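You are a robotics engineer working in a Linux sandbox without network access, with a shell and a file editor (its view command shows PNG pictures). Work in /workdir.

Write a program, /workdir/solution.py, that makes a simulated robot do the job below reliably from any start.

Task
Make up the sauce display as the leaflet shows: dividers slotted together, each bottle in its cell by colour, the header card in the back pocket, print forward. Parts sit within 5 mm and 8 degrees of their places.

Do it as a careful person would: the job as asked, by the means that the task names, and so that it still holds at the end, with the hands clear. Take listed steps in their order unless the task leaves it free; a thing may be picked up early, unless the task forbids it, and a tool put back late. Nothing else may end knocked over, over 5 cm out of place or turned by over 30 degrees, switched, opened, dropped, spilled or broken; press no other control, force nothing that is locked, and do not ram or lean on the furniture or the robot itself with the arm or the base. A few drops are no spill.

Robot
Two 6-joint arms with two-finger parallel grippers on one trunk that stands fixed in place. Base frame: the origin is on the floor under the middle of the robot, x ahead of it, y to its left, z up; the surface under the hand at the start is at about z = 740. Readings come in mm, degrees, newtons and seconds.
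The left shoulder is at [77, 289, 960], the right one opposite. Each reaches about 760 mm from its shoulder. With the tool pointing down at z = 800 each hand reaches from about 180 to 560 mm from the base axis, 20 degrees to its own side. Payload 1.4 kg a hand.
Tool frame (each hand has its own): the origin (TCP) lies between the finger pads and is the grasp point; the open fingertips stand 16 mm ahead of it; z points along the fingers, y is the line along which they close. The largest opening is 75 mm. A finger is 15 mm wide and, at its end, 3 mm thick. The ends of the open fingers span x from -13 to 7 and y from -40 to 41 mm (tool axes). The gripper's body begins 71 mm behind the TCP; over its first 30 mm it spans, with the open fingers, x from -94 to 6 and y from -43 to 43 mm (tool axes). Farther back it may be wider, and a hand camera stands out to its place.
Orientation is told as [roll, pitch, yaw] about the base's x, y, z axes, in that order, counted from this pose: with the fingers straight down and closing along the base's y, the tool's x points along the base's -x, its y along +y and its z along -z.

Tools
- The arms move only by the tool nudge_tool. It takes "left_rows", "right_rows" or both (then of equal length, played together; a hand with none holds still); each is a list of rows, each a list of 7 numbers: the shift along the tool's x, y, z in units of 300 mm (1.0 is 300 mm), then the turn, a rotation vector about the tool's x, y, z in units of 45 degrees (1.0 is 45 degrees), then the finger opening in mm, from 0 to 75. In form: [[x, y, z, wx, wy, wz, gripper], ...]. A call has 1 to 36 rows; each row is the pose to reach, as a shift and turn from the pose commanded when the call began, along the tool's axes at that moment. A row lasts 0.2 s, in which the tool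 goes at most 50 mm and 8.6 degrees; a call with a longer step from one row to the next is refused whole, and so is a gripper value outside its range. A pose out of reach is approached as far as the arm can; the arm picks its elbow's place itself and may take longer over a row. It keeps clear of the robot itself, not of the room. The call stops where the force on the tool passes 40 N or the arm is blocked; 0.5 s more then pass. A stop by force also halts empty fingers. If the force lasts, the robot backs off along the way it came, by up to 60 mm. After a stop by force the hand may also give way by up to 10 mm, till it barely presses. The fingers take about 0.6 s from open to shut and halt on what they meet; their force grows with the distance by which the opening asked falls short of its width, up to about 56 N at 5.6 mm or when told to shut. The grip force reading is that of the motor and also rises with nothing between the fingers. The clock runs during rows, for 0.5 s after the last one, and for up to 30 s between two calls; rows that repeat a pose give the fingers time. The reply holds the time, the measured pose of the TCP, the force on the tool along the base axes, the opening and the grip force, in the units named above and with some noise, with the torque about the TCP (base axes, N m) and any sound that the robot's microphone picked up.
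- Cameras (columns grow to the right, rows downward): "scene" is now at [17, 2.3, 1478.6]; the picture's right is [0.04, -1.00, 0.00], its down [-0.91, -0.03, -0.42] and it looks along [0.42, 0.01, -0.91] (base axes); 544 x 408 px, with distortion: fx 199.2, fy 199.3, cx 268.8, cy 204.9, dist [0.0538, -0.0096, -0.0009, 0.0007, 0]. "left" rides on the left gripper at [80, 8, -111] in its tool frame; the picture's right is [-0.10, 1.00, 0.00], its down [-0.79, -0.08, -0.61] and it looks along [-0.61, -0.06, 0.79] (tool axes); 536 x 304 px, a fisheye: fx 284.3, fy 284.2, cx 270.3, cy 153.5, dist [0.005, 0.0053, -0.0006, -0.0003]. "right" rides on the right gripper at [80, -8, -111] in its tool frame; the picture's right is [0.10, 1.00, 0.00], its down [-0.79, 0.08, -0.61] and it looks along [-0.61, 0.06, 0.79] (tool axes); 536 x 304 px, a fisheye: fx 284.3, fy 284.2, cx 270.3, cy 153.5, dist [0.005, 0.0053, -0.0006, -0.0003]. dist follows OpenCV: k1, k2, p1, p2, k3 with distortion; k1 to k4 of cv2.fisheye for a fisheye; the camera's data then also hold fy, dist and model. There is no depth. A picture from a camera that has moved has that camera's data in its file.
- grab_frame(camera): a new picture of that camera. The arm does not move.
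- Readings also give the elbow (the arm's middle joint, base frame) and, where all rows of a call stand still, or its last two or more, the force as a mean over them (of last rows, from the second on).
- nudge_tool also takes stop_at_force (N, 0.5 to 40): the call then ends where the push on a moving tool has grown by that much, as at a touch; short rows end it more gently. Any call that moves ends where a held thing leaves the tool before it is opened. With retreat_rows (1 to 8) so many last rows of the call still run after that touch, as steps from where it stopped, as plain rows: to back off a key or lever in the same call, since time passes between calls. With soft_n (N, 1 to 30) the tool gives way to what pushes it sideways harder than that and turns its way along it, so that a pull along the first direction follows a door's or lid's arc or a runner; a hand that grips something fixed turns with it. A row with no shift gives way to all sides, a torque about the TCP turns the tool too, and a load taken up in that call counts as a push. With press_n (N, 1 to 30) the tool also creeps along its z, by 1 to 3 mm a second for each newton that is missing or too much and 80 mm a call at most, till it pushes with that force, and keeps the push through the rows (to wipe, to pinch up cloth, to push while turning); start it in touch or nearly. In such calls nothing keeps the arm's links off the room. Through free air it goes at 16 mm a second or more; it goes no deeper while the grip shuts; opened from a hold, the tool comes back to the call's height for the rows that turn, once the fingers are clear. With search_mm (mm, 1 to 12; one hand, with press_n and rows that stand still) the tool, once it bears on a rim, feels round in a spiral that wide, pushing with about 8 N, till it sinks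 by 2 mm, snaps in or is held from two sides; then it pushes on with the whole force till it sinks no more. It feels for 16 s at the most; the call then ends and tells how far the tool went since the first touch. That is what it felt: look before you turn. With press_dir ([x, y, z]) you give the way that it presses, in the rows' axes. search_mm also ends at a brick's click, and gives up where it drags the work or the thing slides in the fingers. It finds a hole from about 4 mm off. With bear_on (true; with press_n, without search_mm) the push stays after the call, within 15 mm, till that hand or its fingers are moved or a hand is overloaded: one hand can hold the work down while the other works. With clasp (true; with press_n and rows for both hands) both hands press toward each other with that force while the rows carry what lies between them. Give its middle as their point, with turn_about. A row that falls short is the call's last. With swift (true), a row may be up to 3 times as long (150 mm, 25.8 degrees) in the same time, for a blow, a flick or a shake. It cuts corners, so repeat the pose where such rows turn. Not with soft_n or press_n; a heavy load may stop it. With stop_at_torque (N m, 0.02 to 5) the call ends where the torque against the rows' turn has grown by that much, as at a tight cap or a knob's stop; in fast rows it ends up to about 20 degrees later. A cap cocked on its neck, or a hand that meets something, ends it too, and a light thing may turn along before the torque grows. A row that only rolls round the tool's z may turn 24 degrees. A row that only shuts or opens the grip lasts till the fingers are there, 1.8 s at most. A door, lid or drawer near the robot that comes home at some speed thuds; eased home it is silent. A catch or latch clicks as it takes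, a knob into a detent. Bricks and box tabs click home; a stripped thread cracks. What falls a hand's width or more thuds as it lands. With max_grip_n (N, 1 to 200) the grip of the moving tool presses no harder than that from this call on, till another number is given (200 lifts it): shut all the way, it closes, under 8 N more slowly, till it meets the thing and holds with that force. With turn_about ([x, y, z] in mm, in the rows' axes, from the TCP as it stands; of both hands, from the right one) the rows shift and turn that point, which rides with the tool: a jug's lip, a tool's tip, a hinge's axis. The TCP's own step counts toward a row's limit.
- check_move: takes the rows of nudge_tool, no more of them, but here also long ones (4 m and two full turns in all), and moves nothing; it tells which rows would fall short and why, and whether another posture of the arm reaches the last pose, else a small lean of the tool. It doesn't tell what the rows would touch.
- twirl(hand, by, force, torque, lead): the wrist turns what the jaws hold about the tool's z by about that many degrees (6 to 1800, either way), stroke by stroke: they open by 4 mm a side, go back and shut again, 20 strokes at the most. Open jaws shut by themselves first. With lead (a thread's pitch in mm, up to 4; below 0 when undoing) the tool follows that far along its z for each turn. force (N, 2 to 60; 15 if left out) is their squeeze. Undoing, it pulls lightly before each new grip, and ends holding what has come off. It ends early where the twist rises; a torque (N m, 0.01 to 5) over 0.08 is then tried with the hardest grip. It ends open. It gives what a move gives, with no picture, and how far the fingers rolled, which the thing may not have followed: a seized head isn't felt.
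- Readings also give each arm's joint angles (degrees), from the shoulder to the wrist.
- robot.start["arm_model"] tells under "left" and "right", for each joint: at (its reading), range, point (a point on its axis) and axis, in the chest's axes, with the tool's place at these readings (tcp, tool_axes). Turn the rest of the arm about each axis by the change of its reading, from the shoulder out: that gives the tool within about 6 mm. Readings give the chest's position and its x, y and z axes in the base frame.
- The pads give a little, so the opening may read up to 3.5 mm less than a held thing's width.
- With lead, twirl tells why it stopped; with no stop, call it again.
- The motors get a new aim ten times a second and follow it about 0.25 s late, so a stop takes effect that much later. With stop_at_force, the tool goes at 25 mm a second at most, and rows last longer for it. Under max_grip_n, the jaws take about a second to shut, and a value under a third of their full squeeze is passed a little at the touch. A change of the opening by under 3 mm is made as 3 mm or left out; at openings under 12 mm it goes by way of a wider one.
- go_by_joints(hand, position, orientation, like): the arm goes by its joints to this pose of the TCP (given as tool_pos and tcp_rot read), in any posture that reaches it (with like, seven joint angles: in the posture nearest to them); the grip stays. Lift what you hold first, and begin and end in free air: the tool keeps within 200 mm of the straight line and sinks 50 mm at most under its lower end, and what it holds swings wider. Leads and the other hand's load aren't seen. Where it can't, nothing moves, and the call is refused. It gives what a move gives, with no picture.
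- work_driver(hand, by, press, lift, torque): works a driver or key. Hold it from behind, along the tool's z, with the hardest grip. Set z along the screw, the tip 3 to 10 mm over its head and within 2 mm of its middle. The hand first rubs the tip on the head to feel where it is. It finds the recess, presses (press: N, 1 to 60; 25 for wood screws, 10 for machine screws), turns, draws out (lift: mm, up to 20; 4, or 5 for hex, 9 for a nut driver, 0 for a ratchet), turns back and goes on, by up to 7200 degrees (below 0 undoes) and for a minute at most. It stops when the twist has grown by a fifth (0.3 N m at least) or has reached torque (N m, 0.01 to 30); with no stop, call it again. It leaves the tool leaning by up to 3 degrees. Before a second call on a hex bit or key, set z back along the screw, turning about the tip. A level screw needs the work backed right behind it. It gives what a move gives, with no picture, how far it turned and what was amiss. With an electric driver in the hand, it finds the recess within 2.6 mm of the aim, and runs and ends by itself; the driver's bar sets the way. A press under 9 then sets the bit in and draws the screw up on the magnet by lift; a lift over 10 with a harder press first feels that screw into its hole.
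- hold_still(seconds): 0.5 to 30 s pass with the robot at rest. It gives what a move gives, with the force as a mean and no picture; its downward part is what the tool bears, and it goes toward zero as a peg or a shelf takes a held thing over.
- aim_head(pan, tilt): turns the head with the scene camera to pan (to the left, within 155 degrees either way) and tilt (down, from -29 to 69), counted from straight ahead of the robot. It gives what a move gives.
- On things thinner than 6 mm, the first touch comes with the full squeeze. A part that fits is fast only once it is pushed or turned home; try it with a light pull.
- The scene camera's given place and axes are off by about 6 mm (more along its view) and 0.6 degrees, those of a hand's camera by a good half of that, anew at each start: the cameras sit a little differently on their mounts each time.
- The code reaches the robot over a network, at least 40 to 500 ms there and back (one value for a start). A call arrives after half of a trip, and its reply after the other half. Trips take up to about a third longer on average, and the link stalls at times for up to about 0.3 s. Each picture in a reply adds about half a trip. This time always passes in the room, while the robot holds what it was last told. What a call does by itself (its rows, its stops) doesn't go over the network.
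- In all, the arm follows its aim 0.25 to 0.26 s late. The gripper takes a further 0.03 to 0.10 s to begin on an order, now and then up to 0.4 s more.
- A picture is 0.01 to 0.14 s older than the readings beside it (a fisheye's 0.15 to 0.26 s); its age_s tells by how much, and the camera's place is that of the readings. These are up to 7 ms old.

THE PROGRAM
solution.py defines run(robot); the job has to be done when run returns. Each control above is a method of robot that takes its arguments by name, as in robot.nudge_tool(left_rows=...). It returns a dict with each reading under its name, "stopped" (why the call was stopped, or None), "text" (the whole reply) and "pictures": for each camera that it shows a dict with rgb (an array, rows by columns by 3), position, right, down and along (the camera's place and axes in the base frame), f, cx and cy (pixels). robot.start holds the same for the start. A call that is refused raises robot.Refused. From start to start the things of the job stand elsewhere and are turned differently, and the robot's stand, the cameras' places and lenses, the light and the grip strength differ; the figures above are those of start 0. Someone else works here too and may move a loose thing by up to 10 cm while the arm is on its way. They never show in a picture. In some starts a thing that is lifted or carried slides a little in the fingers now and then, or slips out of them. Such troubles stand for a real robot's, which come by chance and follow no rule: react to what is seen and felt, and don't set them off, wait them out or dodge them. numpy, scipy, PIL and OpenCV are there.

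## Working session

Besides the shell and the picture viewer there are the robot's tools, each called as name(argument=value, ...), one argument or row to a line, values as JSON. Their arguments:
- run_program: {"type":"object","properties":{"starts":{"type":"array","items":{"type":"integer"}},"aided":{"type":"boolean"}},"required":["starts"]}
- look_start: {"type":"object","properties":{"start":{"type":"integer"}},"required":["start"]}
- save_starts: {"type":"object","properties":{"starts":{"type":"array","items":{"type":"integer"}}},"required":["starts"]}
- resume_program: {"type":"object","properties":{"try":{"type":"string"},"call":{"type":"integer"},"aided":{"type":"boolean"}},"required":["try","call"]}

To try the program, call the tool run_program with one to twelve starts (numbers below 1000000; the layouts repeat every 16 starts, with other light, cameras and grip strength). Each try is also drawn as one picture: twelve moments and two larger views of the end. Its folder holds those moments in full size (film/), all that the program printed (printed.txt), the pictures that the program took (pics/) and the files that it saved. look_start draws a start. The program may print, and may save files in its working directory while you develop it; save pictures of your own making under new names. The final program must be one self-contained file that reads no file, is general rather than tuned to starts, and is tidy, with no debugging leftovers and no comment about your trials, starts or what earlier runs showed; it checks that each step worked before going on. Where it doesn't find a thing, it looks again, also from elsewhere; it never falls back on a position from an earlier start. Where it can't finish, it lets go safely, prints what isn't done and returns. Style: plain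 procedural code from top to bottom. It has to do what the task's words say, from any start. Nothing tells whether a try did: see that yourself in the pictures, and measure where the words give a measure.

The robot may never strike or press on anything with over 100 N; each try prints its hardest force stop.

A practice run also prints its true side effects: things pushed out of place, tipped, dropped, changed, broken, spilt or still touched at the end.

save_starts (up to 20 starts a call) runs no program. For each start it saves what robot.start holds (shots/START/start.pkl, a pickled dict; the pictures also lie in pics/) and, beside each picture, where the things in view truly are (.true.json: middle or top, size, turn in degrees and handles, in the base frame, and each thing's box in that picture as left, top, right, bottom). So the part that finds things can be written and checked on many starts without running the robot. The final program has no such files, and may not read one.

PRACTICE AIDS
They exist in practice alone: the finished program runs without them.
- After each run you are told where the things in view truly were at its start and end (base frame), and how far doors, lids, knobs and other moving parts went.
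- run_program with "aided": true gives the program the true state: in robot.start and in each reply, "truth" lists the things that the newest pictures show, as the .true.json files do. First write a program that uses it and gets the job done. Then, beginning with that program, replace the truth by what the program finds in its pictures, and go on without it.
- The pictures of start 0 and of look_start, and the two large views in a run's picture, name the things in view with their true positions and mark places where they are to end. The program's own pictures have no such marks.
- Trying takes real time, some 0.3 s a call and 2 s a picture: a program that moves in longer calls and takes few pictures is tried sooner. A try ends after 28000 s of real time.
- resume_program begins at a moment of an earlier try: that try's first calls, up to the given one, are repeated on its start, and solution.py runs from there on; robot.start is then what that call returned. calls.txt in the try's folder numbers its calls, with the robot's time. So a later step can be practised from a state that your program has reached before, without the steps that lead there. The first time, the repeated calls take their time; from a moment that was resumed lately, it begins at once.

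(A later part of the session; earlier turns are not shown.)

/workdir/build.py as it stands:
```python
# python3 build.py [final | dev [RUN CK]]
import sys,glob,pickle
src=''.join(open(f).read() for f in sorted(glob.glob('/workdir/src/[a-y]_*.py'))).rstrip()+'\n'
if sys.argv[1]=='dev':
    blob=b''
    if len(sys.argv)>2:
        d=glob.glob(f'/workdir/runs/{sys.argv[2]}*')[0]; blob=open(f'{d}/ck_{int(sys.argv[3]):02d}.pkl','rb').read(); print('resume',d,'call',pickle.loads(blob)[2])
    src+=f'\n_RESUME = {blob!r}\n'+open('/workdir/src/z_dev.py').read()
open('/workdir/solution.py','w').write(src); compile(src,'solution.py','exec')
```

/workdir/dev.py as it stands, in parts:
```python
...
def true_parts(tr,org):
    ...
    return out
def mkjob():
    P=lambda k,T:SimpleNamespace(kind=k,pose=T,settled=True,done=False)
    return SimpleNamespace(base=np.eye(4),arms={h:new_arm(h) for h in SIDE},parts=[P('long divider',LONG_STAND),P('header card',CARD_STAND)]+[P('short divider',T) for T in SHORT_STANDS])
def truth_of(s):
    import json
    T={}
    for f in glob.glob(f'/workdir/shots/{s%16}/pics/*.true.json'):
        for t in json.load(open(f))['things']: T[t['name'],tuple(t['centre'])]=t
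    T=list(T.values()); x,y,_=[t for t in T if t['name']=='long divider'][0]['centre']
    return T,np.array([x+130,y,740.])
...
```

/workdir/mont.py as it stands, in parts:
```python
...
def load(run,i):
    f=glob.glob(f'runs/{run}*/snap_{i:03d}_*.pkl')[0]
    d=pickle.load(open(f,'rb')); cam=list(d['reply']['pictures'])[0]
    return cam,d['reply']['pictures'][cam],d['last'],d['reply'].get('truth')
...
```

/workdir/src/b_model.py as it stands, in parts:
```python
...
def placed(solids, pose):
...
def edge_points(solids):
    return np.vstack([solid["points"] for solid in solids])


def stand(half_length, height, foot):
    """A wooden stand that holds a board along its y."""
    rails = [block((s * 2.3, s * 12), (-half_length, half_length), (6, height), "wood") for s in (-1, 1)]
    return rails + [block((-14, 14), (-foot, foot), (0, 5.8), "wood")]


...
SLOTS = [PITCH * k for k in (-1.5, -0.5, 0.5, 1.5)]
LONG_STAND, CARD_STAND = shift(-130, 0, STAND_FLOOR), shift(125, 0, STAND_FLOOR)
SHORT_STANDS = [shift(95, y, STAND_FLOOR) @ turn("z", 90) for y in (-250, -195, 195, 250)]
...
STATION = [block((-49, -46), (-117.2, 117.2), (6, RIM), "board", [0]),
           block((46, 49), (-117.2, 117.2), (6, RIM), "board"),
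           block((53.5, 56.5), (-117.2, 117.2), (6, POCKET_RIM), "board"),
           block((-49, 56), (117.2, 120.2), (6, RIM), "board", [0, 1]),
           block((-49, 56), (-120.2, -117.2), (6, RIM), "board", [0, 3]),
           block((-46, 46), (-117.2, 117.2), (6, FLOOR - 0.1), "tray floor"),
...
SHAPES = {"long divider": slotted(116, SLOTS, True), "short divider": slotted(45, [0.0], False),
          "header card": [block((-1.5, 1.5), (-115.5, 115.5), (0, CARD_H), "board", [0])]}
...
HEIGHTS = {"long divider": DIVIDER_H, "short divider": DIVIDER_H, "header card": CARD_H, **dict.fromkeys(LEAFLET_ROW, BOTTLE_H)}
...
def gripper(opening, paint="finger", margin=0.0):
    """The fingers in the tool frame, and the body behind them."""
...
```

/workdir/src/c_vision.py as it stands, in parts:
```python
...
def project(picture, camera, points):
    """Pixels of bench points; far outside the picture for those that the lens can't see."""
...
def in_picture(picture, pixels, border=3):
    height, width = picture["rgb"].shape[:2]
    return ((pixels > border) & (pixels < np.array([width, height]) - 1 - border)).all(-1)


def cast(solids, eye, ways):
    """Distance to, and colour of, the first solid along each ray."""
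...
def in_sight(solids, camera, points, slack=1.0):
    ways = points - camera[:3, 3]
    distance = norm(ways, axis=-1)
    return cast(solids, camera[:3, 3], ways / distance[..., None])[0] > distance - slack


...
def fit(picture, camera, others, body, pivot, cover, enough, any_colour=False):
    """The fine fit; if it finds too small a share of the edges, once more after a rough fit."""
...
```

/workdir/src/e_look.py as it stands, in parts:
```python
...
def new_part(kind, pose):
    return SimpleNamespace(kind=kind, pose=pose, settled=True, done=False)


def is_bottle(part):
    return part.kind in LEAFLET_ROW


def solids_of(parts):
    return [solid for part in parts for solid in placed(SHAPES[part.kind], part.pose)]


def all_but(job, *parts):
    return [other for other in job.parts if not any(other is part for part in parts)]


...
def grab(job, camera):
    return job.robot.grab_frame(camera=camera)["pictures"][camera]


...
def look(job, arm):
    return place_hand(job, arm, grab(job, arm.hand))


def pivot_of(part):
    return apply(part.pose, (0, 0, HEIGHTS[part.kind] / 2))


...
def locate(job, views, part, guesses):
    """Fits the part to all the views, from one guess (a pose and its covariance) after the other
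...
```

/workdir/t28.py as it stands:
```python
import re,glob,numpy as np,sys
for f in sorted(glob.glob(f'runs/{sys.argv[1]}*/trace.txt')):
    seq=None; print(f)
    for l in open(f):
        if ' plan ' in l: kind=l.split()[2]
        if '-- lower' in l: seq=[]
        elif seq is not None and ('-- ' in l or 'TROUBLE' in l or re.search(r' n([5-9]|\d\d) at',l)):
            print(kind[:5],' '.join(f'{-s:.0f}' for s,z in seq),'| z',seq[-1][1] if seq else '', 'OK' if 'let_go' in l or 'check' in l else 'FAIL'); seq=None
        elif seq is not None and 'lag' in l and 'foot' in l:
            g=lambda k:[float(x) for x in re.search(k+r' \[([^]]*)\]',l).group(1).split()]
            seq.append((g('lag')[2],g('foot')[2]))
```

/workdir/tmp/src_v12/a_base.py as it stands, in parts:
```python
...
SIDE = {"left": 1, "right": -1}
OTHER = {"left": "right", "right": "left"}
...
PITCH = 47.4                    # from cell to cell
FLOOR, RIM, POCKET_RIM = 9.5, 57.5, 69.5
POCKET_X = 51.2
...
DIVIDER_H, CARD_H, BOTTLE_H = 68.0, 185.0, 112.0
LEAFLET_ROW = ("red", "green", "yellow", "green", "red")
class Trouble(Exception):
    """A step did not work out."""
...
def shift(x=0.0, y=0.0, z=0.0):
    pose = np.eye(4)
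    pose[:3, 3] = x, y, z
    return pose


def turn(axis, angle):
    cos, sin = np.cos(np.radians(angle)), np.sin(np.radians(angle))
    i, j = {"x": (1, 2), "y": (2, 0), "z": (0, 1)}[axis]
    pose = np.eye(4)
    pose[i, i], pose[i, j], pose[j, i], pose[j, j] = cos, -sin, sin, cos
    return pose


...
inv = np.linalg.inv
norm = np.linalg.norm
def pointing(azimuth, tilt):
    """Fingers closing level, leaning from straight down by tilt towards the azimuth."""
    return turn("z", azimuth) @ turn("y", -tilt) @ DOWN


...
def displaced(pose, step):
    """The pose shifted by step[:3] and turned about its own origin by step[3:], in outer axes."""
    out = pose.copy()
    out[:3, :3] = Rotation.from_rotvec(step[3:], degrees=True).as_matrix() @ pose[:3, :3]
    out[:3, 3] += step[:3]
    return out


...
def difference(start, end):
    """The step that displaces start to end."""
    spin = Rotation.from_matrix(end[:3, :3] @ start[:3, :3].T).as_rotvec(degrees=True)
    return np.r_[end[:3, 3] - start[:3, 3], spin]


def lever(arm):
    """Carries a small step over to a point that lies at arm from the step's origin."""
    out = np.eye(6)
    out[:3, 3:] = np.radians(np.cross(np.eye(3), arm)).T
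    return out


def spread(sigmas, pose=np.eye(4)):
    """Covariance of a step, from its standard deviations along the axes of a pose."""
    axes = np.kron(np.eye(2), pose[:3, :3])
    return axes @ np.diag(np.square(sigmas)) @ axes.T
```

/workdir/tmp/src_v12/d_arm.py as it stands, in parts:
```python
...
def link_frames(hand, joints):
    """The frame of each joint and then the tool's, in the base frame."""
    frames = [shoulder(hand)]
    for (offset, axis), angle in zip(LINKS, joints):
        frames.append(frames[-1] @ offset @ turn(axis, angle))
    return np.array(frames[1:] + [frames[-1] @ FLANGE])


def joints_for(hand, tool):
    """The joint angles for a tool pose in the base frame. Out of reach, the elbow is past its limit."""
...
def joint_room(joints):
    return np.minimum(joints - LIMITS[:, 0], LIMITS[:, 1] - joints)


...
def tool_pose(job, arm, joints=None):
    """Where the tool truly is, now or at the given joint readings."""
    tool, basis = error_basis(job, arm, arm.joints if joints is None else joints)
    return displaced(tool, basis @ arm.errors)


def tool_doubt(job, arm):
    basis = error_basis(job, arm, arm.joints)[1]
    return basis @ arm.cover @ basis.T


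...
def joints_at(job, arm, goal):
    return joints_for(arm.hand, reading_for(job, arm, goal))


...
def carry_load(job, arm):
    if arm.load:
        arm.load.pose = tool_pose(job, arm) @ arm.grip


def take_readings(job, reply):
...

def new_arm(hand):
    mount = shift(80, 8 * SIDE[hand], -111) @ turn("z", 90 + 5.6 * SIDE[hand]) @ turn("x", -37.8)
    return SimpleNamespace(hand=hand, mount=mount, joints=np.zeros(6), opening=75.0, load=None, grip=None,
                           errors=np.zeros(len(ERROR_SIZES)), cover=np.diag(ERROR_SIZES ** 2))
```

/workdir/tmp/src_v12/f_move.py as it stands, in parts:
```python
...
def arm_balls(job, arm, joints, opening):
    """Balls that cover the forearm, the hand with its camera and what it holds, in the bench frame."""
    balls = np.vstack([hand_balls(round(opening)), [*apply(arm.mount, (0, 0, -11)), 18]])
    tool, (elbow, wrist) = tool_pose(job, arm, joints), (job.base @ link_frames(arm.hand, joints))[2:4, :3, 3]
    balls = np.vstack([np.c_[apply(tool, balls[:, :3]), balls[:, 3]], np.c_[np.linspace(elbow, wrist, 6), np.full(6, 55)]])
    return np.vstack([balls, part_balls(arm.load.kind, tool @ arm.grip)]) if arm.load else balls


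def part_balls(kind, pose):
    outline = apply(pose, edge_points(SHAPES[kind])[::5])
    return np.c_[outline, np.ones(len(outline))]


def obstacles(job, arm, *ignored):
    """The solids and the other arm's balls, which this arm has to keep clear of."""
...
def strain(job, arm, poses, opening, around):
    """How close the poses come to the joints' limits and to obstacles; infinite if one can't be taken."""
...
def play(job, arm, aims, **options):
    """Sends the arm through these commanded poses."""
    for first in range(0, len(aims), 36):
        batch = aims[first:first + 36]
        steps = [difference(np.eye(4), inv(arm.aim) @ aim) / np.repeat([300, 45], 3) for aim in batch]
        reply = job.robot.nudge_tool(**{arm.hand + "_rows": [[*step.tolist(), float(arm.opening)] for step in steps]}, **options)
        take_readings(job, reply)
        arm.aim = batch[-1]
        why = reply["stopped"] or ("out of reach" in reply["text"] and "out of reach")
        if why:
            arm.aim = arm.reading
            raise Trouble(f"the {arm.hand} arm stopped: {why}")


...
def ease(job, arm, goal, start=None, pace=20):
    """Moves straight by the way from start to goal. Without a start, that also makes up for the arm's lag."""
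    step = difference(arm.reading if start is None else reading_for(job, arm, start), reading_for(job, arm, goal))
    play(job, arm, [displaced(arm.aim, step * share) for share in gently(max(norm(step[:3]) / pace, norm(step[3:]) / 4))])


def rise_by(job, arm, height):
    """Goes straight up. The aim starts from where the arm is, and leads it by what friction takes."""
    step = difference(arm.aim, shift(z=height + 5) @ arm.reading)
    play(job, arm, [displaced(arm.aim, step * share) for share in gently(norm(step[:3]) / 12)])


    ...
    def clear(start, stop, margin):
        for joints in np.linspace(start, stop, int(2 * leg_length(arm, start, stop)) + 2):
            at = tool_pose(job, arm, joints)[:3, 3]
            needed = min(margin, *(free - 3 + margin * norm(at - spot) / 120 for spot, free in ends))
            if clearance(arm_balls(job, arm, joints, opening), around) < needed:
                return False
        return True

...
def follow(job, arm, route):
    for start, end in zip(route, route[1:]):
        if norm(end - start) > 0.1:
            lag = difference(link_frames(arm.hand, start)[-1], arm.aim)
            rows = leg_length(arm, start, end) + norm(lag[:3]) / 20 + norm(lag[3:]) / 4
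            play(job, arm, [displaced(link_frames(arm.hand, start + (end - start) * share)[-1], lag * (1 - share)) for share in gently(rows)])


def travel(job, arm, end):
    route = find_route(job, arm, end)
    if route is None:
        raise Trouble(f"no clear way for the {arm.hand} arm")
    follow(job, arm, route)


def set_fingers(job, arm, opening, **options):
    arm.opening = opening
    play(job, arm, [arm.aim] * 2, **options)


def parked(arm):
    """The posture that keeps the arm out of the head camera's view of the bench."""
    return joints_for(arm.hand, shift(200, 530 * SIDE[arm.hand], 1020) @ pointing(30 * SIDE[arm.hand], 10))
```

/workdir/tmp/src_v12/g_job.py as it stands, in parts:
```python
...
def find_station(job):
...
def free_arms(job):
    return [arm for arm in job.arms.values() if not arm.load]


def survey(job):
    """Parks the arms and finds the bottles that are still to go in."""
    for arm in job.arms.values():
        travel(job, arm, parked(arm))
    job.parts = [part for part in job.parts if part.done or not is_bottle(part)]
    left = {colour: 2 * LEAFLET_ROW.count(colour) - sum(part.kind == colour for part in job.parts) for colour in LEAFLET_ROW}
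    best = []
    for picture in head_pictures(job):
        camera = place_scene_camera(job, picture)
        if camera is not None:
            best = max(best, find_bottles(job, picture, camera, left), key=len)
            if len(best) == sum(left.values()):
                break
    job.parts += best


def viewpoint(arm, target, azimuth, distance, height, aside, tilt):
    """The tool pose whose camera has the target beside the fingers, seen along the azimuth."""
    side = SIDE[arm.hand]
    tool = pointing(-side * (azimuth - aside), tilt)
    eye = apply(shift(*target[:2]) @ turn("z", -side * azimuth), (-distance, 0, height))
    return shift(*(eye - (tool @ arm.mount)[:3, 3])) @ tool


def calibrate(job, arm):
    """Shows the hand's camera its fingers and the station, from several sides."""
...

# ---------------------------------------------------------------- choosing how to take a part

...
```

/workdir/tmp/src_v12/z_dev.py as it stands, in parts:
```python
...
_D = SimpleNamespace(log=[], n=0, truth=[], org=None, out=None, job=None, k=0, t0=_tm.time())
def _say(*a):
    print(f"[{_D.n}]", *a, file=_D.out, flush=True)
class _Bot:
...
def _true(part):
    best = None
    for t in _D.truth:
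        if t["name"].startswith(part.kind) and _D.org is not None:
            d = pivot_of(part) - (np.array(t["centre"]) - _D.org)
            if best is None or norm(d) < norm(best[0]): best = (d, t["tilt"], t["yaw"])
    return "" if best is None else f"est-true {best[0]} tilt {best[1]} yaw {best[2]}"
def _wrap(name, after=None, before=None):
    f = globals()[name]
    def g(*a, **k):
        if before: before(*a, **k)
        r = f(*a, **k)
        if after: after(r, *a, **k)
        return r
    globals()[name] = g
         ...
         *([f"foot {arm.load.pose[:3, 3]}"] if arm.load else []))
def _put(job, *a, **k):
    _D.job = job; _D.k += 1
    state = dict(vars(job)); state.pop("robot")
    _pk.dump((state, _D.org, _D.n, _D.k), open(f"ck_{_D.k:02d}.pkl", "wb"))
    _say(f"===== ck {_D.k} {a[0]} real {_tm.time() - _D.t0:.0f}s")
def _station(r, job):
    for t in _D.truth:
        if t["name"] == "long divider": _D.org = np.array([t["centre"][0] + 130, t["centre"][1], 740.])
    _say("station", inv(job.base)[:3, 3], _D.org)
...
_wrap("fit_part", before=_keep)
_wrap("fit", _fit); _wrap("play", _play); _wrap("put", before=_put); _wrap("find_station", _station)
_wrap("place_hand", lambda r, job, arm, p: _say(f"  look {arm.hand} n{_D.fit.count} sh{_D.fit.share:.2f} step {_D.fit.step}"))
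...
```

View /workdir/tmp/a.png

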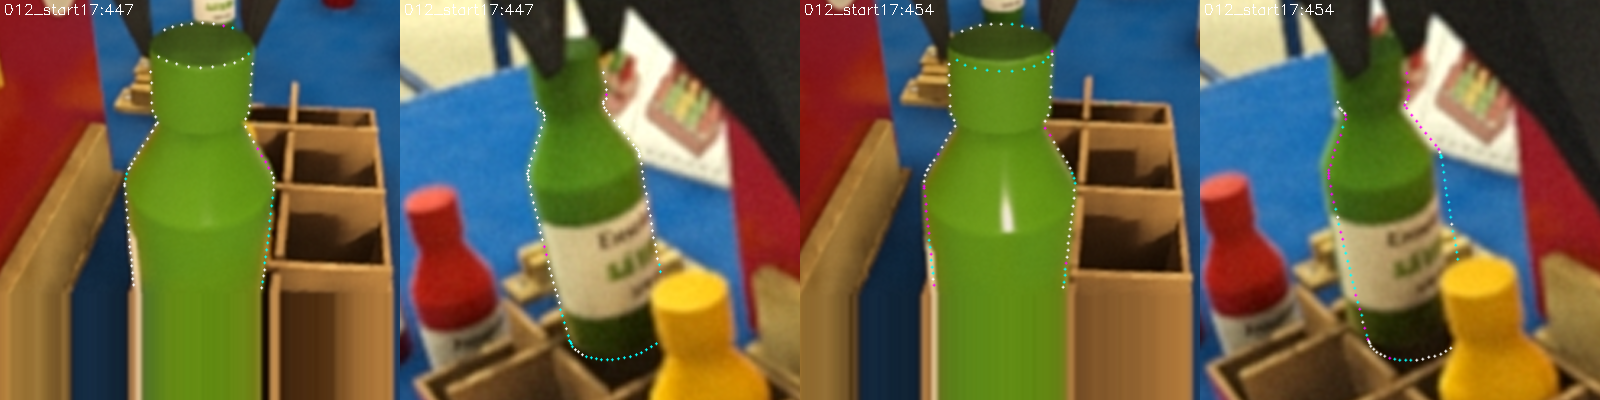

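```bash
cd /workdir; python3 - <<'E'
s=open('src/g_job.py').read()
head=s[:s.index("# ---------------------------------------------------------------- choosing how to take a part")]
head=head.replace('''    job.parts = [part for part in job.parts if part.done or not is_bottle(part)]
''','''    job.parts = [part for part in job.parts if not is_bottle(part) or part.settled and in_tray(part.pose)]
''').rstrip()+'''


def in_view(job, arm, tool, opening, part, hiding):
    """The share of a part's outline that the arm's camera would see from this tool pose."""
    camera, points = tool @ arm.mount, edge_points(solids_of([part]))[::6]
    hiding = hiding + STATION + placed(gripper(opening), tool)
    return (in_picture(arm.lens, project(arm.lens, camera, points)) & in_sight(hiding, camera, points)).mean()


def viewpoints(job, arm, part, around, hiding):
    """The postures from which the arm's camera sees the part, the best first."""
    options = []
    for azimuth, distance, aside, height in product((20, 35, 50, 65, 80), (210, 250, 300, 360), (-35, 35), (90, 170)):
        pose = viewpoint(arm, part.pose[:3, 3], azimuth, distance, height + 0.6 * distance, aside, 30)
        cost = strain(job, arm, [pose], 75, around) + abs(azimuth - 60) / 60 + distance / 200 + height / 300
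        if cost < np.inf:
            options.append((cost - 3 * in_view(job, arm, pose, 75, part, hiding), joints_at(job, arm, pose)))
    return [joints for _, joints in sorted(options, key=lambda option: option[0])]


def look_round(job, part, pose, cover):
    """Looks for the part near a pose from several places, with whichever hand is free. True if it is there."""
    for arm in sorted(free_arms(job), key=lambda arm: -SIDE[arm.hand] * pose[1, 3]):
        arm.opening = 75
        for joints in viewpoints(job, arm, new_part(part.kind, pose), obstacles(job, arm), solids_of(all_but(job, part)))[:7:6]:
            travel(job, arm, joints)
            if locate(job, [look(job, arm)], part, [(pose, cover)]):
                return True
        travel(job, arm, parked(arm))
    return False
'''
open('src/g_station.py','w').write(head+"\n\n")
E
rm src/g_job.py
cat > src/h_plan.py <<'E'
# ---------------------------------------------------------------- choosing how to take a part

# For each kind of part: its width in the fingers, their opening before and after, the turns that leave it
# the same, how far to lift it, the arm's lag that tells that it bears on something, the height over its seat
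# at which it enters the tray, its course on the way in (height, shift to the back, swing), and the holds on
# it, each with a measure of how little it is liked.
# A divider passes the tray's rim swung a little aside, which makes it shorter than the tray. The header card
# goes down in front of the pocket's tall back wall and then leans on it.
BOARD = dict(width=3.0, opening=30, let_go=18, turns=(0, 180), skews=(0,), lift=32, yields=7.0)
HANDLING = {
    "long divider": SimpleNamespace(**BOARD, entry=RIM - FLOOR, course=((12, 0, 0), (42, -18, 10)), holds=[
        (shift(0, PITCH * k, 59) @ pointing(90, tilt), (k + 2) / 3 + abs(tilt - 25) / 100)
        for k, least in ((-2, 15), (-1, 25)) for tilt in range(least, 46, 5)]),
    "short divider": SimpleNamespace(**BOARD, entry=DIVIDER_H, course=((26, 0, 0), (43, 0, -15)), holds=[
        (shift(0, -30, 59) @ pointing(90, tilt), abs(tilt - 28) / 100) for tilt in range(10, 53, 6)]),
    "header card": SimpleNamespace(
        width=3.0, opening=50, let_go=24, turns=(0,), skews=(0, 4, 8, 11, 14, 18), lift=62, yields=7.0,
        entry=POCKET_RIM - FLOOR, course=((38, 0, 0), (46, 2, 0), (53, 2, 0), (58, -2.5, 0)), holds=[
            (shift(0, -s * 80, CARD_H - 14) @ pointing(90 * s, tilt), tilt / 300)
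            for s in (-1, 1) for tilt in (45, 55, 65, 72, 77, 81, 85, 89)])}
HANDLING.update(dict.fromkeys(LEAFLET_ROW, SimpleNamespace(
    width=24.7, opening=62, let_go=40, turns=range(-90, 91, 15), skews=(0,), lift=25, yields=2.0,
    entry=DIVIDER_H, course=((0, 0, 0),), holds=[
        (shift(z=105) @ pointing(0, tilt), abs(tilt - 25) / 100) for tilt in (15, 25, 32, 39, 46, 53)])))
STAND_OFF, HOVER = 60, 26


def entry_height(kind, seat):
    """The height over a seat, in the tray or outside it, under which a part may meet something."""
    return HANDLING[kind].entry if in_tray(seat) else HANDLING[kind].lift - 12


def over(arm, kind, seat, rise):
    """Where a part should be on its way in, at a height over its seat."""
    rises, backs, swings = np.transpose(HANDLING[kind].course) * in_tray(seat)
    return displaced(seat, np.r_[np.interp(rise, rises, backs), 0, rise, 0, 0, np.interp(rise, rises, swings) * SIDE[arm.hand]])


def hovering(arm, kind, seat):
    return over(arm, kind, seat, entry_height(kind, seat) + HOVER)


def grasp_pose(part, hold, angle, skew):
    """The tool at its hold on the part, which is turned by an angle that leaves it the same.
    A skew swings the fingers round to reach farther; the part turns straight once it is free."""
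    grasp = part.pose @ turn("z", angle) @ hold
    return displaced(grasp, np.r_[0, 0, 0, 0, 0, -skew * np.sign(grasp[1, 2])])


def best_seat(job, arm, kind, seat, hold, around):
    """The least strain of setting a part in, and its seat turned to suit."""
    options = []
    for angle in HANDLING[kind].turns:
        turned = seat @ turn("z", angle)
        poses = [turned, shift(z=45) @ turned, hovering(arm, kind, turned)]
        options.append((strain(job, arm, [pose @ hold for pose in poses], HANDLING[kind].let_go, around), turned))
    return min(options, key=lambda option: option[0])


def choose(job, parts, seat):
    """The part, arm and hold that get one of these like parts to the seat with the least strain.
    After a mishap chance has a say, so that another hold is tried."""
    way, plans = HANDLING[parts[0].kind], [SimpleNamespace(cost=np.inf)]
    for arm, (hold, dislike) in product(free_arms(job), way.holds):
        placing, turned = best_seat(job, arm, parts[0].kind, seat, hold, obstacles(job, arm))
        for part in parts if placing < np.inf else []:
            around, side = obstacles(job, arm, part), SIDE[arm.hand]
            crossing = 2 * (part.pose[1, 3] * seat[1, 3] < -100) + (part.pose[1, 3] * side < -50) + (seat[1, 3] * side < -10) / 4
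            for angle, skew in product(way.turns, way.skews):
                grasp = grasp_pose(part, hold, angle, skew)
                taking = strain(job, arm, [grasp, shift(z=way.lift) @ grasp, grasp @ shift(z=-STAND_OFF)], way.opening, around)
                cost = placing + taking + dislike + crossing + skew / 10 + job.dice.uniform(0, 0.3 * job.mishaps)
                plans.append(SimpleNamespace(cost=cost, arm=arm, part=part, hold=hold, angle=angle, skew=skew, seat=turned))
    return min(plans, key=lambda plan: plan.cost)


def clearing_plan(job, parts, seat, cost):
    """The plan that sets aside the bottle which is most in the way, or None if that gains little."""
    gains = [(choose(SimpleNamespace(**{**vars(job), "parts": all_but(job, other)}), parts, seat).cost, other)
             for other in all_but(job, *parts) if is_bottle(other) and not other.done]
    for rest, other in sorted(gains, key=lambda gain: gain[0]):
        if rest < cost - 1:
            spots = np.array([(x, y * np.sign(other.pose[1, 3])) for x in range(-160, 41, 20) for y in range(200, 421, 20)])
            room = cdist(spots, edge_points(STATION + solids_of(job.parts))[:, :2]).min(1)
            plan = choose(job, [other], shift(*spots[room.argmax()]))
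            if plan.cost < np.inf:
                return plan
    return None


def watch(job, helper, plan):
    """Brings the free hand to where its camera sees the part go in, clear of the working arm."""
    around, kind = obstacles(job, helper), plan.part.kind
    hover = hovering(plan.arm, kind, plan.seat)
    work = [grasp_pose(plan.part, plan.hold, plan.angle, plan.skew), plan.seat @ plan.hold, hover @ plan.hold]
    midway = shift(*(plan.seat - plan.part.pose)[:3, 3] / 2) @ plan.part.pose
    spots = [shift(z=rise) @ pose for pose in (plan.part.pose, midway, plan.seat) for rise in (0, 60, 120)]
    around.balls = np.vstack([arm_balls(job, plan.arm, joints_at(job, plan.arm, pose), 75) for pose in work]
                             + [part_balls(kind, pose) for pose in spots]) + (0, 0, 0, 22)
    hiding = solids_of(all_but(job, plan.part)) + placed(gripper(HANDLING[kind].width), hover @ plan.hold)
    for joints in viewpoints(job, helper, new_part(kind, shift(z=-10) @ hover), around, hiding)[:1]:
        helper.opening = 75
        travel(job, helper, joints)


E
cat > src/i_job.py <<'E'
# ---------------------------------------------------------------- taking a part and setting it in

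# Where to aim, across and along the part, from one try at setting it in to the next.
NUDGES = [(0, 0), (0, 0), (1.2, 1.8), (-1.2, -1.8), (-1.2, 1.8), (1.2, -1.8), (0, 3), (0, -3)]


def both_views(job, arm):
    return [look(job, arm), look(job, job.arms[OTHER[arm.hand]])]


def waiting_doubt(part):
    """How far off a part may be that waits on the bench or in its stand."""
    return spread([12, 12, 0.7, 0.3, 0.3, 0.01] if is_bottle(part) else [0.7, 4, 0.7, 0.3, 0.7, 0.3], part.pose)


def sight_load(job, arm, views):
    """Measures how the part sits in the fingers, where it may have slid down. Gives by how much it has."""
    part, tool, before = arm.load, tool_pose(job, arm), inv(arm.grip)[2, 3]
    carry = lever(pivot_of(part) - tool[:3, 3])
    guesses = [(0, [1.5, 0.7, 1.5, 0.5, 1.5, 0.5]), (0, [5, 0.7, 5, 0.5, 5, 0.5])] + [(slid, [4, 1, 4, 3, 4, 3]) for slid in (7, 14, 21)]
    locate(job, views, part, [(shift(z=-slid) @ part.pose, carry @ (spread(sigmas, tool) + tool_doubt(job, arm)) @ carry.T)
                              for slid, sigmas in guesses])
    arm.grip = inv(tool) @ part.pose
    return inv(arm.grip)[2, 3] - before


def take(job, plan):
    """Closes in on the part, grips it, lifts it clear, and checks that it is held well."""
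    arm, part, way = plan.arm, plan.part, HANDLING[plan.part.kind]
    arm.opening = way.opening
    travel(job, arm, joints_at(job, arm, grasp_pose(part, plan.hold, plan.angle, plan.skew) @ shift(z=-STAND_OFF)))
    for back in (34, 14, 6, 0):
        if back > 10:
            guess = [(part.pose, waiting_doubt(part))]
            if not any(locate(job, [look(job, a)], part, guess) for a in (arm, job.arms[OTHER[arm.hand]])) and not part.confirmed:
                raise Trouble("the part is not where it was")
        ease(job, arm, grasp_pose(part, plan.hold, plan.angle, plan.skew) @ shift(z=-back))
    set_fingers(job, arm, 0, max_grip_n=30)
    if not way.width - 2 < arm.gap < way.width + 5 + plan.skew:
        raise Trouble("the fingers missed the part")
    part.origin, part.settled, part.confirmed = part.pose @ turn("z", plan.angle), False, False
    off = difference(np.eye(4), inv(tool_pose(job, arm)) @ part.origin @ plan.hold)
    arm.load, arm.grip = part, displaced(np.eye(4), off * (1, 0, 1, 0, 1, 0)) @ inv(plan.hold)
    rise_by(job, arm, way.lift)
    if sight_load(job, arm, both_views(job, arm)) > 7:
        raise Trouble("the part has slid in the fingers")
    short = part.origin[2, 3] + way.lift - edge_points(solids_of([part]))[:, 2].min()
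    if short > 8 and not is_bottle(part):
        rise_by(job, arm, short)


def show_load(job, arm, seat):
    """Holds the part in front of the tray, where the other hand's camera sees it past its shut fingers."""
    helper, around, options = job.arms[OTHER[arm.hand]], obstacles(job, arm), []
    for x, y, z in product((-112, -135), range(-80, 81, 20), (28, 42, 56)):
        part = new_part(arm.load.kind, shift(x, y - seat[1, 3], z) @ seat)
        tool = part.pose @ inv(arm.grip)
        seen = in_view(job, helper, tool_pose(job, helper), helper.gap, part, placed(gripper(arm.gap), tool))
        options.append((strain(job, arm, [tool], arm.gap, around) - 4 * seen, tool))
    cost, tool = min(options, key=lambda option: option[0])
    if cost < np.inf:
        travel(job, arm, joints_at(job, arm, tool))
        sight_load(job, arm, both_views(job, arm))


def cell_offset(job, seat, views):
    """Measures the dividers round a cell, which have some play, and gives the way from the seat to the cell's middle."""
    dividers = [part for part in job.parts if part.done and not is_bottle(part)]
    for part in dividers:
        if part.kind == "long divider":
            locate(job, views, part, [(part.seat, spread([0.8, 0.8, 0.1, 0.1, 0.8, 0.4], part.seat))])
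        elif abs(part.seat[1, 3] - seat[1, 3]) < PITCH:
            swings = (difference(part.seat, part.pose)[5], 0, 7, -7, 14, -14)
            locate(job, views, part, [(part.seat @ turn("z", a), spread([0.8, 0.7, 0.1, 0.3, 0.8, 3], part.seat)) for a in swings])
    ways = np.vstack([np.eye(3)[:2], -np.eye(3)[:2]])
    return cast(STATION + solids_of(dividers), np.array([*seat[:2, 3], RIM - 2]), ways)[0] @ ways / 2


def lower(job, arm, seat, nudge=(0, 0)):
    """Lowers the part in small steps until it is down or bears on something; True if it is in its seat.
    Each step steers it back to its course, until the tray guides it."""
    part, entry = arm.load, entry_height(arm.load.kind, seat)
    guided, looks = min(entry, RIM - FLOOR) - 2, [np.inf, entry + 14]
    goal, offset, stuck = tool_pose(job, arm), np.zeros(3), False
    for _ in range(40):
        if looks and part.pose[2, 3] - seat[2, 3] < looks[0]:
            views = both_views(job, arm)
            sight_load(job, arm, views)
            offset = seat[:3, :2] @ nudge + (cell_offset(job, seat, views) if is_bottle(part) and in_tray(seat) else 0)
            looks.pop(0)
        rise, start = part.pose[2, 3] - seat[2, 3], tool_pose(job, arm)
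        if rise < 0.8 or stuck and arm.reading[2, 3] - arm.aim[2, 3] > HANDLING[part.kind].yields + 5 * (3 < rise < guided - 20):
            break
        aside = norm((over(arm, part.kind, seat, rise) - part.pose)[:2, 3] + offset[:2])
        drop = 2 if entry + 1 < rise < entry + 9 and aside > 1.2 else 5.5 if rise > 36 or rise < 9 else 9
        if rise < guided or stuck and rise < entry + 1:
            start = shift(z=start[2, 3] - goal[2, 3]) @ goal
        goal = shift(*offset * np.interp(rise, (guided - 30, guided - 6), (0, 1))) @ over(arm, part.kind, seat, rise - drop) @ inv(arm.grip)
        ease(job, arm, goal, start, pace=8)
        stuck = part.pose[2, 3] - seat[2, 3] > rise - drop / 2
    if 4 < part.pose[2, 3] - seat[2, 3] < guided - 20:
        sight_load(job, arm, both_views(job, arm))
    return part.pose[2, 3] - seat[2, 3] <= 4


def set_in(job, arm, seat):
    part, hover = arm.load, hovering(arm, arm.load.kind, seat)
    for nudge in NUDGES:
        if not free_arms(job) and not is_bottle(part):
            show_load(job, arm, seat)
        travel(job, arm, joints_at(job, arm, hover @ inv(arm.grip)))
        if lower(job, arm, seat, nudge):
            return
        rise_by(job, arm, hover[2, 3] + 10 - part.pose[2, 3])
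    raise Trouble("the part does not go in")


def let_go(job, arm):
    part, arm.load = arm.load, None
    part.settled = True
    set_fingers(job, arm, HANDLING[part.kind].let_go)
    rise_by(job, arm, 40)


def seated_doubt(seat):
    return spread([2, 2, 1, 1.5, 1.5, 1], seat)


def is_seated(part, seat):
    middle = shift(z=HEIGHTS[part.kind] / 2)
    off = difference(seat @ middle, part.pose @ middle)
    return norm(off[:2]) < (9 if is_bottle(part) else 4.5) and off[2] < 4 and norm(off[3:5]) < 7


def carry_out(job, plan):
    """The long divider can't stand alone, so its hand stays until a short one crosses it."""
    arm, helper, part = plan.arm, job.arms[OTHER[plan.arm.hand]], plan.part
    job.plan = plan
    if not helper.load:
        watch(job, helper, plan)
    take(job, plan)
    set_in(job, arm, plan.seat)
    if part.kind != "long divider":
        let_go(job, arm)
    if helper.load and part.kind == "short divider":
        let_go(job, helper)
    if not locate(job, both_views(job, arm), part, [(part.pose, seated_doubt(plan.seat))]):
        look_round(job, part, part.pose, seated_doubt(plan.seat))
    if not is_seated(part, plan.seat):
        raise Trouble("the part does not stand in its place")


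def put(job, kind, seat):
    """Sets a part of this kind in its seat, after setting aside bottles that are in the way."""
    for _ in range(4):
        if len(free_arms(job)) == 2:
            survey(job)
        parts = [part for part in job.parts if part.kind == kind and part.settled and not part.done]
        if not parts:
            raise Trouble("no such part is to be seen")
        parts = [part for part in parts if in_tray(part.pose)] or parts
        plan = choose(job, parts, seat)
        clearing = plan.cost > 3.2 and clearing_plan(job, parts, seat, plan.cost)
        if not clearing:
            break
        carry_out(job, clearing)
    if clearing or plan.cost == np.inf:
        raise Trouble("the part is not within reach")
    carry_out(job, plan)


# ---------------------------------------------------------------- after a mishap

def put_back(job, arm):
    origin = arm.load.origin
    if norm((arm.load.pose - origin)[:2, 3]) > 15 or not lower(job, arm, origin):
        set_in(job, arm, origin)
    let_go(job, arm)


def free_hands(job):
    """Puts a part that is still held back where it came from, and lifts the empty hands clear."""
    for arm in job.arms.values():
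        if arm.load and arm.gap < HANDLING[arm.load.kind].width / 3:
            arm.load = None
        if arm.load and not arm.load.done:
            put_back(job, arm)
        elif not arm.load:
            set_fingers(job, arm, max(arm.opening, min(arm.gap + 15, 62)))
            rise_by(job, arm, 30)


def take_stock(job):
    """Finds out where the part that was last handled has got to. True if it has dropped into its seat."""
    part, seat = job.plan.part, job.plan.seat
    if not part.settled and norm((part.pose - seat)[:2, 3]) < 30 and look_round(job, part, seat, seated_doubt(seat)):
        part.settled = True
        return in_tray(seat) and is_seated(part, seat)
    if not is_bottle(part) and not part.done:
        part.pose = part.pose if part.settled else part.origin
        part.settled = part.confirmed = look_round(job, part, part.pose, waiting_doubt(part))
    return False


# ---------------------------------------------------------------- the job

def leaflet_steps():
    """What goes where, in the leaflet's order."""
    steps = [("long divider", 0, 0)] + [("short divider", 0, SLOTS[i]) for i in (0, 3, 1, 2)]
    steps += [(LEAFLET_ROW[i], x, (2 - i) * PITCH) for x in (PITCH / 2, -PITCH / 2) for i in (2, 1, 3, 0, 4)]
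    return steps + [("header card", POCKET_X, 0)]


def seat_of(job, kind, x, y):
    """The place of a part in the tray. The slots go with the long divider, counted from the end that isn't held."""
    long = job.parts[0]
    if kind == "short divider":
        return shift(x, y * job.lead + long.pose[1, 3], FLOOR) @ turn("z", 90)
    return shift(x, y + long.pose[1, 3] * (kind in LEAFLET_ROW), FLOOR)


def do_step(job, kind, x, y):
    job.plan = None
    for job.mishaps in range(6):
        try:
            if job.mishaps:
                free_hands(job)
            if not (job.plan and take_stock(job)):
                put(job, kind, seat_of(job, kind, x, y))
            job.plan.part.done, job.plan.part.seat = True, job.plan.seat
            if kind == "long divider":
                job.lead = SIDE[job.plan.arm.hand]
            return
        except Trouble as trouble:
            print(f"{kind}: {trouble}")
    raise Trouble("too many mishaps")


def new_job(robot):
    parts = [new_part("long divider", LONG_STAND), new_part("header card", CARD_STAND)]
    parts += [new_part("short divider", pose) for pose in SHORT_STANDS]
    arms = {hand: new_arm(hand, robot.start["pictures"][hand]) for hand in SIDE}
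    return SimpleNamespace(robot=robot, base=np.eye(4), arms=arms, parts=parts, dice=np.random.default_rng(0))


def set_up(job):
    take_readings(job, job.robot.start)
    for arm in job.arms.values():
        arm.aim = arm.reading
        follow(job, arm, [arm.joints, joints_for(arm.hand, shift(z=max(0, 1010 - arm.reading[2, 3])) @ arm.reading), parked(arm)])
    find_station(job)
    survey(job)
    for arm in job.arms.values():
        calibrate(job, arm)


def withdraw(job):
    """Sets down whatever a hand still holds, and parks the arms."""
    for arm in sorted(job.arms.values(), key=lambda arm: bool(arm.load and arm.load.done)):
        try:
            if arm.load and not arm.load.done:
                put_back(job, arm)
        except Trouble:
            lower(job, arm, shift(z=-arm.load.pose[2, 3]) @ arm.load.pose)
        if arm.load:
            let_go(job, arm)
        travel(job, arm, parked(arm))


def run(robot):
    job, steps = new_job(robot), leaflet_steps()
    try:
        set_up(job)
        while steps:
            do_step(job, *steps[0])
            steps.pop(0)
    except Trouble as trouble:
        print(f"Stopped: {trouble}. Not in the tray: {', '.join(kind for kind, _, _ in steps)}")
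    try:
        withdraw(job)
    except Trouble as trouble:
        print(f"The hands are not clear: {trouble}")
E
python3 - <<'E'
p='/workdir/src/e_look.py'; s=open(p).read()
s=s.replace("settled=True, done=False)\n","settled=True, confirmed=False, done=False)\n")
s=s.replace('''def solids_of(parts):''','''def in_tray(pose):
    return abs(pose[0, 3]) < 60 and abs(pose[1, 3]) < 120


def solids_of(parts):''')
open(p,'w').write(s)
p='/workdir/src/d_arm.py'; s=open(p).read()
s=s.replace("def new_arm(hand):","def new_arm(hand, lens):").replace("hand=hand, mount=mount, joints","hand=hand, lens=lens, mount=mount, joints")
open(p,'w').write(s)
p='/workdir/src/f_move.py'; s=open(p).read()
s=s.replace('''        reply = job.robot.nudge_tool(**{arm.hand + "_rows": [[*step.tolist(), float(arm.opening)] for step in steps]}, **options)
''','''        try:
            reply = job.robot.nudge_tool(**{arm.hand + "_rows": [[*step.tolist(), float(arm.opening)] for step in steps]}, **options)
        except job.robot.Refused as refusal:
            raise Trouble(f"a move of the {arm.hand} arm was refused: {refusal}")
''')
open(p,'w').write(s)

p='/workdir/src/z_dev.py'; s=open(p).read()
a=s.index("def _put("); b=s.index("def _station(")
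s=s[:a]+'''def _put(job, *a, **k):
    _D.job = job; _D.k += 1
    state = dict(vars(job)); state.pop("robot")
    for arm in job.arms.values(): arm.lens = dict(arm.lens, rgb=arm.lens["rgb"][..., :0])
    _pk.dump((state, _D.org, _D.n, _D.k), open(f"ck_{_D.k:02d}.pkl", "wb"))
    _say(f"===== ck {_D.k} {a[0]} real {_tm.time() - _D.t0:.0f}s")
'''+s[b:]
a=s.index('_wrap("fit", _fit)')
s=s[:a]+'''_wrap("fit", _fit); _wrap("play", _play); _wrap("do_step", before=_put); _wrap("find_station", _station)
_wrap("place_hand", lambda r, job, arm, p: _say(f"  look {arm.hand} n{_D.fit.count} sh{_D.fit.share:.2f} step {_D.fit.step}"))
_D.fits = []
_wrap("fit_part", lambda r, job, view, part, *a, **k: _D.fits.append(f"{view.arm.hand[0].upper() if view.arm else 'S'}{r.count}/{r.share:.2f}"))
def _loc(r, job, views, part, guesses):
    _say(f"  {'cell' if part.done else 'part'} {part.kind} {'' if r else 'NO'} {' '.join(_D.fits)} foot {part.pose[:3, 3]} up {np.degrees(part.pose[:2, 2])} yaw {np.degrees(np.arctan2(part.pose[1, 1], part.pose[0, 1])):.0f}", _true(part)); _D.fits.clear()
_wrap("locate", _loc)
_wrap("cell_offset", lambda r, *a: _say("  offset", r))
_wrap("survey", lambda r, job: _say("survey", *[f"{p.kind[0]}{p.pose[:2, 3].round()}" for p in job.parts if is_bottle(p) and not p.done]))
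_wrap("carry_out", before=lambda job, p: _say(f"plan {p.part.kind} {p.arm.hand} cost {p.cost:.2f} hold {p.hold[:3, 3]} tilt {np.degrees(np.arccos(-p.hold[2, 2])):.0f} angle {p.angle} skew {p.skew} part {p.part.pose[:3, 3]} seat {p.seat[:3, 3]}"))
_wrap("calibrate", lambda r, job, arm: _say("mount", difference(new_arm(arm.hand, 0).mount, arm.mount)))
for _n in ("watch", "take", "set_in", "lower", "let_go", "look_round", "put_back", "show_load", "withdraw"):
    _wrap(_n, before=lambda *a, _n=_n, **k: _say("--", _n))
def _photos(job):
    if not _D.truth: return
    for c in ("scene", "left", "right"): grab(job, c)
    _say("TRUTH", " ".join(f"{t['name'][0]}{(np.array(t['centre']) - _D.org).astype(int).tolist()}{'t%d' % t['tilt'] if t['tilt'] > 1 else ''}{'y%d' % t['yaw'] if t['name'] in SHAPES or t['tilt'] > 20 else ''}".replace(" ", "") for t in _D.truth if "bottle" in t["name"] or t["name"] in SHAPES))
_wrap("free_hands", before=_photos); _wrap("withdraw", lambda r, job: _photos(job))
_init = Trouble.__init__
def _trouble(s, *a):
    _init(s, *a); _say("TROUBLE", *a)
Trouble.__init__ = _trouble
_run, _steps = run, leaflet_steps
def run(robot):
    global set_up, new_job, leaflet_steps
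    _D.out = open("trace.txt", "w")
    bot = _Bot(robot)
    if _RESUME:
        state, _D.org, _D.n, _D.k = _pk.loads(_RESUME); _D.k -= 1
        job = SimpleNamespace(robot=bot, **state)
        if not hasattr(job, "dice"):
            job.dice = np.random.default_rng(0); _D.n -= 2
            for arm in job.arms.values(): arm.lens = grab(job, arm.hand)
            for p in job.parts: p.confirmed = False; p.seat = p.pose
        new_job, set_up, leaflet_steps = (lambda robot: job), (lambda job: 0), (lambda n=sum(p.done for p in job.parts): _steps()[n:])
    try:
        _run(bot)
    except Exception:
        _say(_tb.format_exc()); print(_tb.format_exc()[-150:])
    finally:
        _pk.dump((_D.snaps, _D.org), open("snaps.pkl", "wb"))
        _say(f"end real {_tm.time() - _D.t0:.0f}s")
        _pk.dump((_D.log, {a: b for a, b in robot.start.items() if a != "pictures"}), open("log.pkl", "wb"))
'''
open(p,'w').write(s)
p='/workdir/dev.py'; s=open(p).read()
a=s.index("def mkjob"); b=s.index("def truth_of")
s=s[:a]+'''def mkjob(s=0):
    job=new_job(SimpleNamespace(start=pickle.load(open(f'/workdir/shots/{s%16}/start.pkl','rb')))); job.mishaps=0; return job
'''+s[b:]
open(p,'w').write(s)
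E
cat > t19.py <<'E'
# offline planning check with true positions and a perfect robot
from dev import *
import dev
def fake_play(job,arm,aims,**o):
    prev=arm.aim
    for a in aims:
        d=difference(prev,a); assert norm(d[:3])<50 and norm(d[3:])<8.6,d; prev=a
        assert joint_room(joints_for(arm.hand,a)).min()>0,joints_for(arm.hand,a)
    job.rows+=len(aims)+2.5; arm.aim=arm.reading=aims[-1]; arm.joints=joints_for(arm.hand,arm.aim); arm.gap=arm.opening if arm.opening else job.w; carry_load(job,arm)
dev.play=fake_play; dev.locate=lambda *a:True; dev.look=lambda *a:0
def fsurvey(job):
    for a in job.arms.values(): travel(job,a,parked(a))
_co=carry_out
def fco(job,p):
    kind=p.part.kind; job.w=HANDLING[kind].width
    job.out.append(f"{'*' if p.seat[2,3]<1 else ''}{kind[0]}{p.arm.hand[0].upper()}{np.degrees(np.arccos(-p.hold[2,2])):.0f}{'s%d'%p.skew if p.skew else ''}{'y%d'%p.hold[1,3] if kind[0]=='l' else ''}:{p.cost:.1f}"); _co(job,p)
def fwatch(job,h,p):
    q=h.joints; _w(job,h,p); k=p.part.kind; hv=hovering(p.arm,k,p.seat)
    job.out[-1]+='NOWATCH' if norm(q-h.joints)<1 else 'v%d'%(10*in_view(job,h,tool_pose(job,h),75,new_part(k,hv),solids_of(all_but(job,p.part))+placed(gripper(job.w),hv@p.hold)))
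_w=watch; dev.watch=fwatch
def fshow(job,arm,seat):
    _s(job,arm,seat); h=job.arms[OTHER[arm.hand]]; job.out[-1]+='show%d'%(10*in_view(job,h,tool_pose(job,h),3,arm.load,placed(gripper(3),tool_pose(job,arm))))
_s=show_load; dev.show_load=fshow
def frise(job,arm,h): fake_play(job,arm,[shift(z=h*k/8)@arm.aim for k in range(1,9)])
dev.survey=fsurvey; dev.carry_out=fco; dev.rise_by=frise
def one(s):
    T,org=truth_of(s); job=mkjob(); job.base=shift(*-org); job.rows=0; out=[f'L{s} {org[:2]}']; t=time.time()
    job.parts+=[new_part(k,x) for k,x in true_parts(T,org) if k in LEAFLET_ROW]; job.out=out
    dev.print=lambda *a:out.append('!'+str(a[0]))
    for a in job.arms.values(): a.joints=parked(a); a.aim=a.reading=link_frames(a.hand,a.joints)[-1]; a.gap=75
    for kind,x,y in leaflet_steps():
        try: do_step(job,kind,x,y)
        except (Trouble,AssertionError) as e:
            import traceback; out.append(f'!!{kind} {e!r} {[f.name for f in traceback.extract_tb(e.__traceback__)][3:]}'); break
    else: withdraw(job)
    return ' '.join(out)+f' [{time.time()-t:.0f}s, {job.rows*.2:.0f}s]'
from multiprocessing import Pool
print('\n'.join(Pool(2).map(one,list(map(int,sys.argv[1:])) or range(16),1)))
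E
time python3 t19.py 1 2 6 14
```

```text
L1 [515. 100.] lL15y-94:1.1v9 sR28:2.5show8 sL22:1.3v9 *gR25:0.1NOWATCH sR28:2.1v9 sL22:1.6v9 yL39:0.4v8 gL39:0.9v8 gR46:0.7v6 rL39:0.7v8 rR46:0.8v6 yR46:0.7v8 gL25:0.9v8 gR46:1.0v7 rL25:1.0v8 rR32:1.0v8 hR89s4:1.8v7 [33s, 906s]
L2 [515.  50.] lL25y-47:0.9v8 sR34:3.0show8 sL16:1.5v9 sR22:1.9v9 sL40:2.5v9 yL32:0.4v7 gL39:0.6v8 gR39:0.7v7 rL39:0.6v8 rR39:0.7v6 yR39:0.6v8 gL25:1.0v8 gR32:1.1v8 rL25:0.9v8 rR32:0.9v8 hR89:2.0v7 [32s, 862s]
L6 [565.   0.] lR40y-47:2.8v8 sL34:2.6show9 sR34:1.2v9 sL34:2.7v9 sR34:1.6v9 yL46:0.6v8 gL46:1.1v8 gR46:1.1v8 rL46:0.9v7 rR46:1.0v7 yR39:0.6v8 gL39:1.0v8 gR32:1.3v8 rL46:1.0v7 rR32:0.9v8 hL89s14:3.3v7 [26s, 880s]
L14 [565. -50.] lR25y-94:1.8v9 sL34:1.9show9 sR34:1.6v9 *rL32:0.2NOWATCH sL34:1.2v9 sR34:2.4v9 yR39:0.6v8 gL53:1.0v8 gR39:1.0v7 rL46:0.9v7 rR39:0.9v8 yL53:0.6v9 gL46:1.1v7 gR32:1.1v8 rL39:1.0v8 rR32:0.9v8 hL89s14:3.3v7 [29s, 909s]
real	1m2.511s
user	1m57.420s
sys	0m1.968s
```

```bash
cd /workdir; python3 - <<'E'
s=open('build.py').read()
s=s.replace("src+=f'\\n_RESUME = {blob!r}\\n'","src+=f'\\n_RESUME = {blob!r}\\n_ONLY = {os.environ.get(\"ONLY\",\"\")!r}\\n'").replace("import sys,","import os,sys,")
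open('build.py','w').write(s)
p='src/z_dev.py'; s=open(p).read()
s=s.replace("    try:\n        _run(bot)","    if _ONLY: leaflet_steps = lambda: eval(_ONLY, dict(S=_steps()))\n    try:\n        _run(bot)")
open(p,'w').write(s)
E
ONLY='S[-1:]' python3 build.py dev
```

```text
(no output)
```

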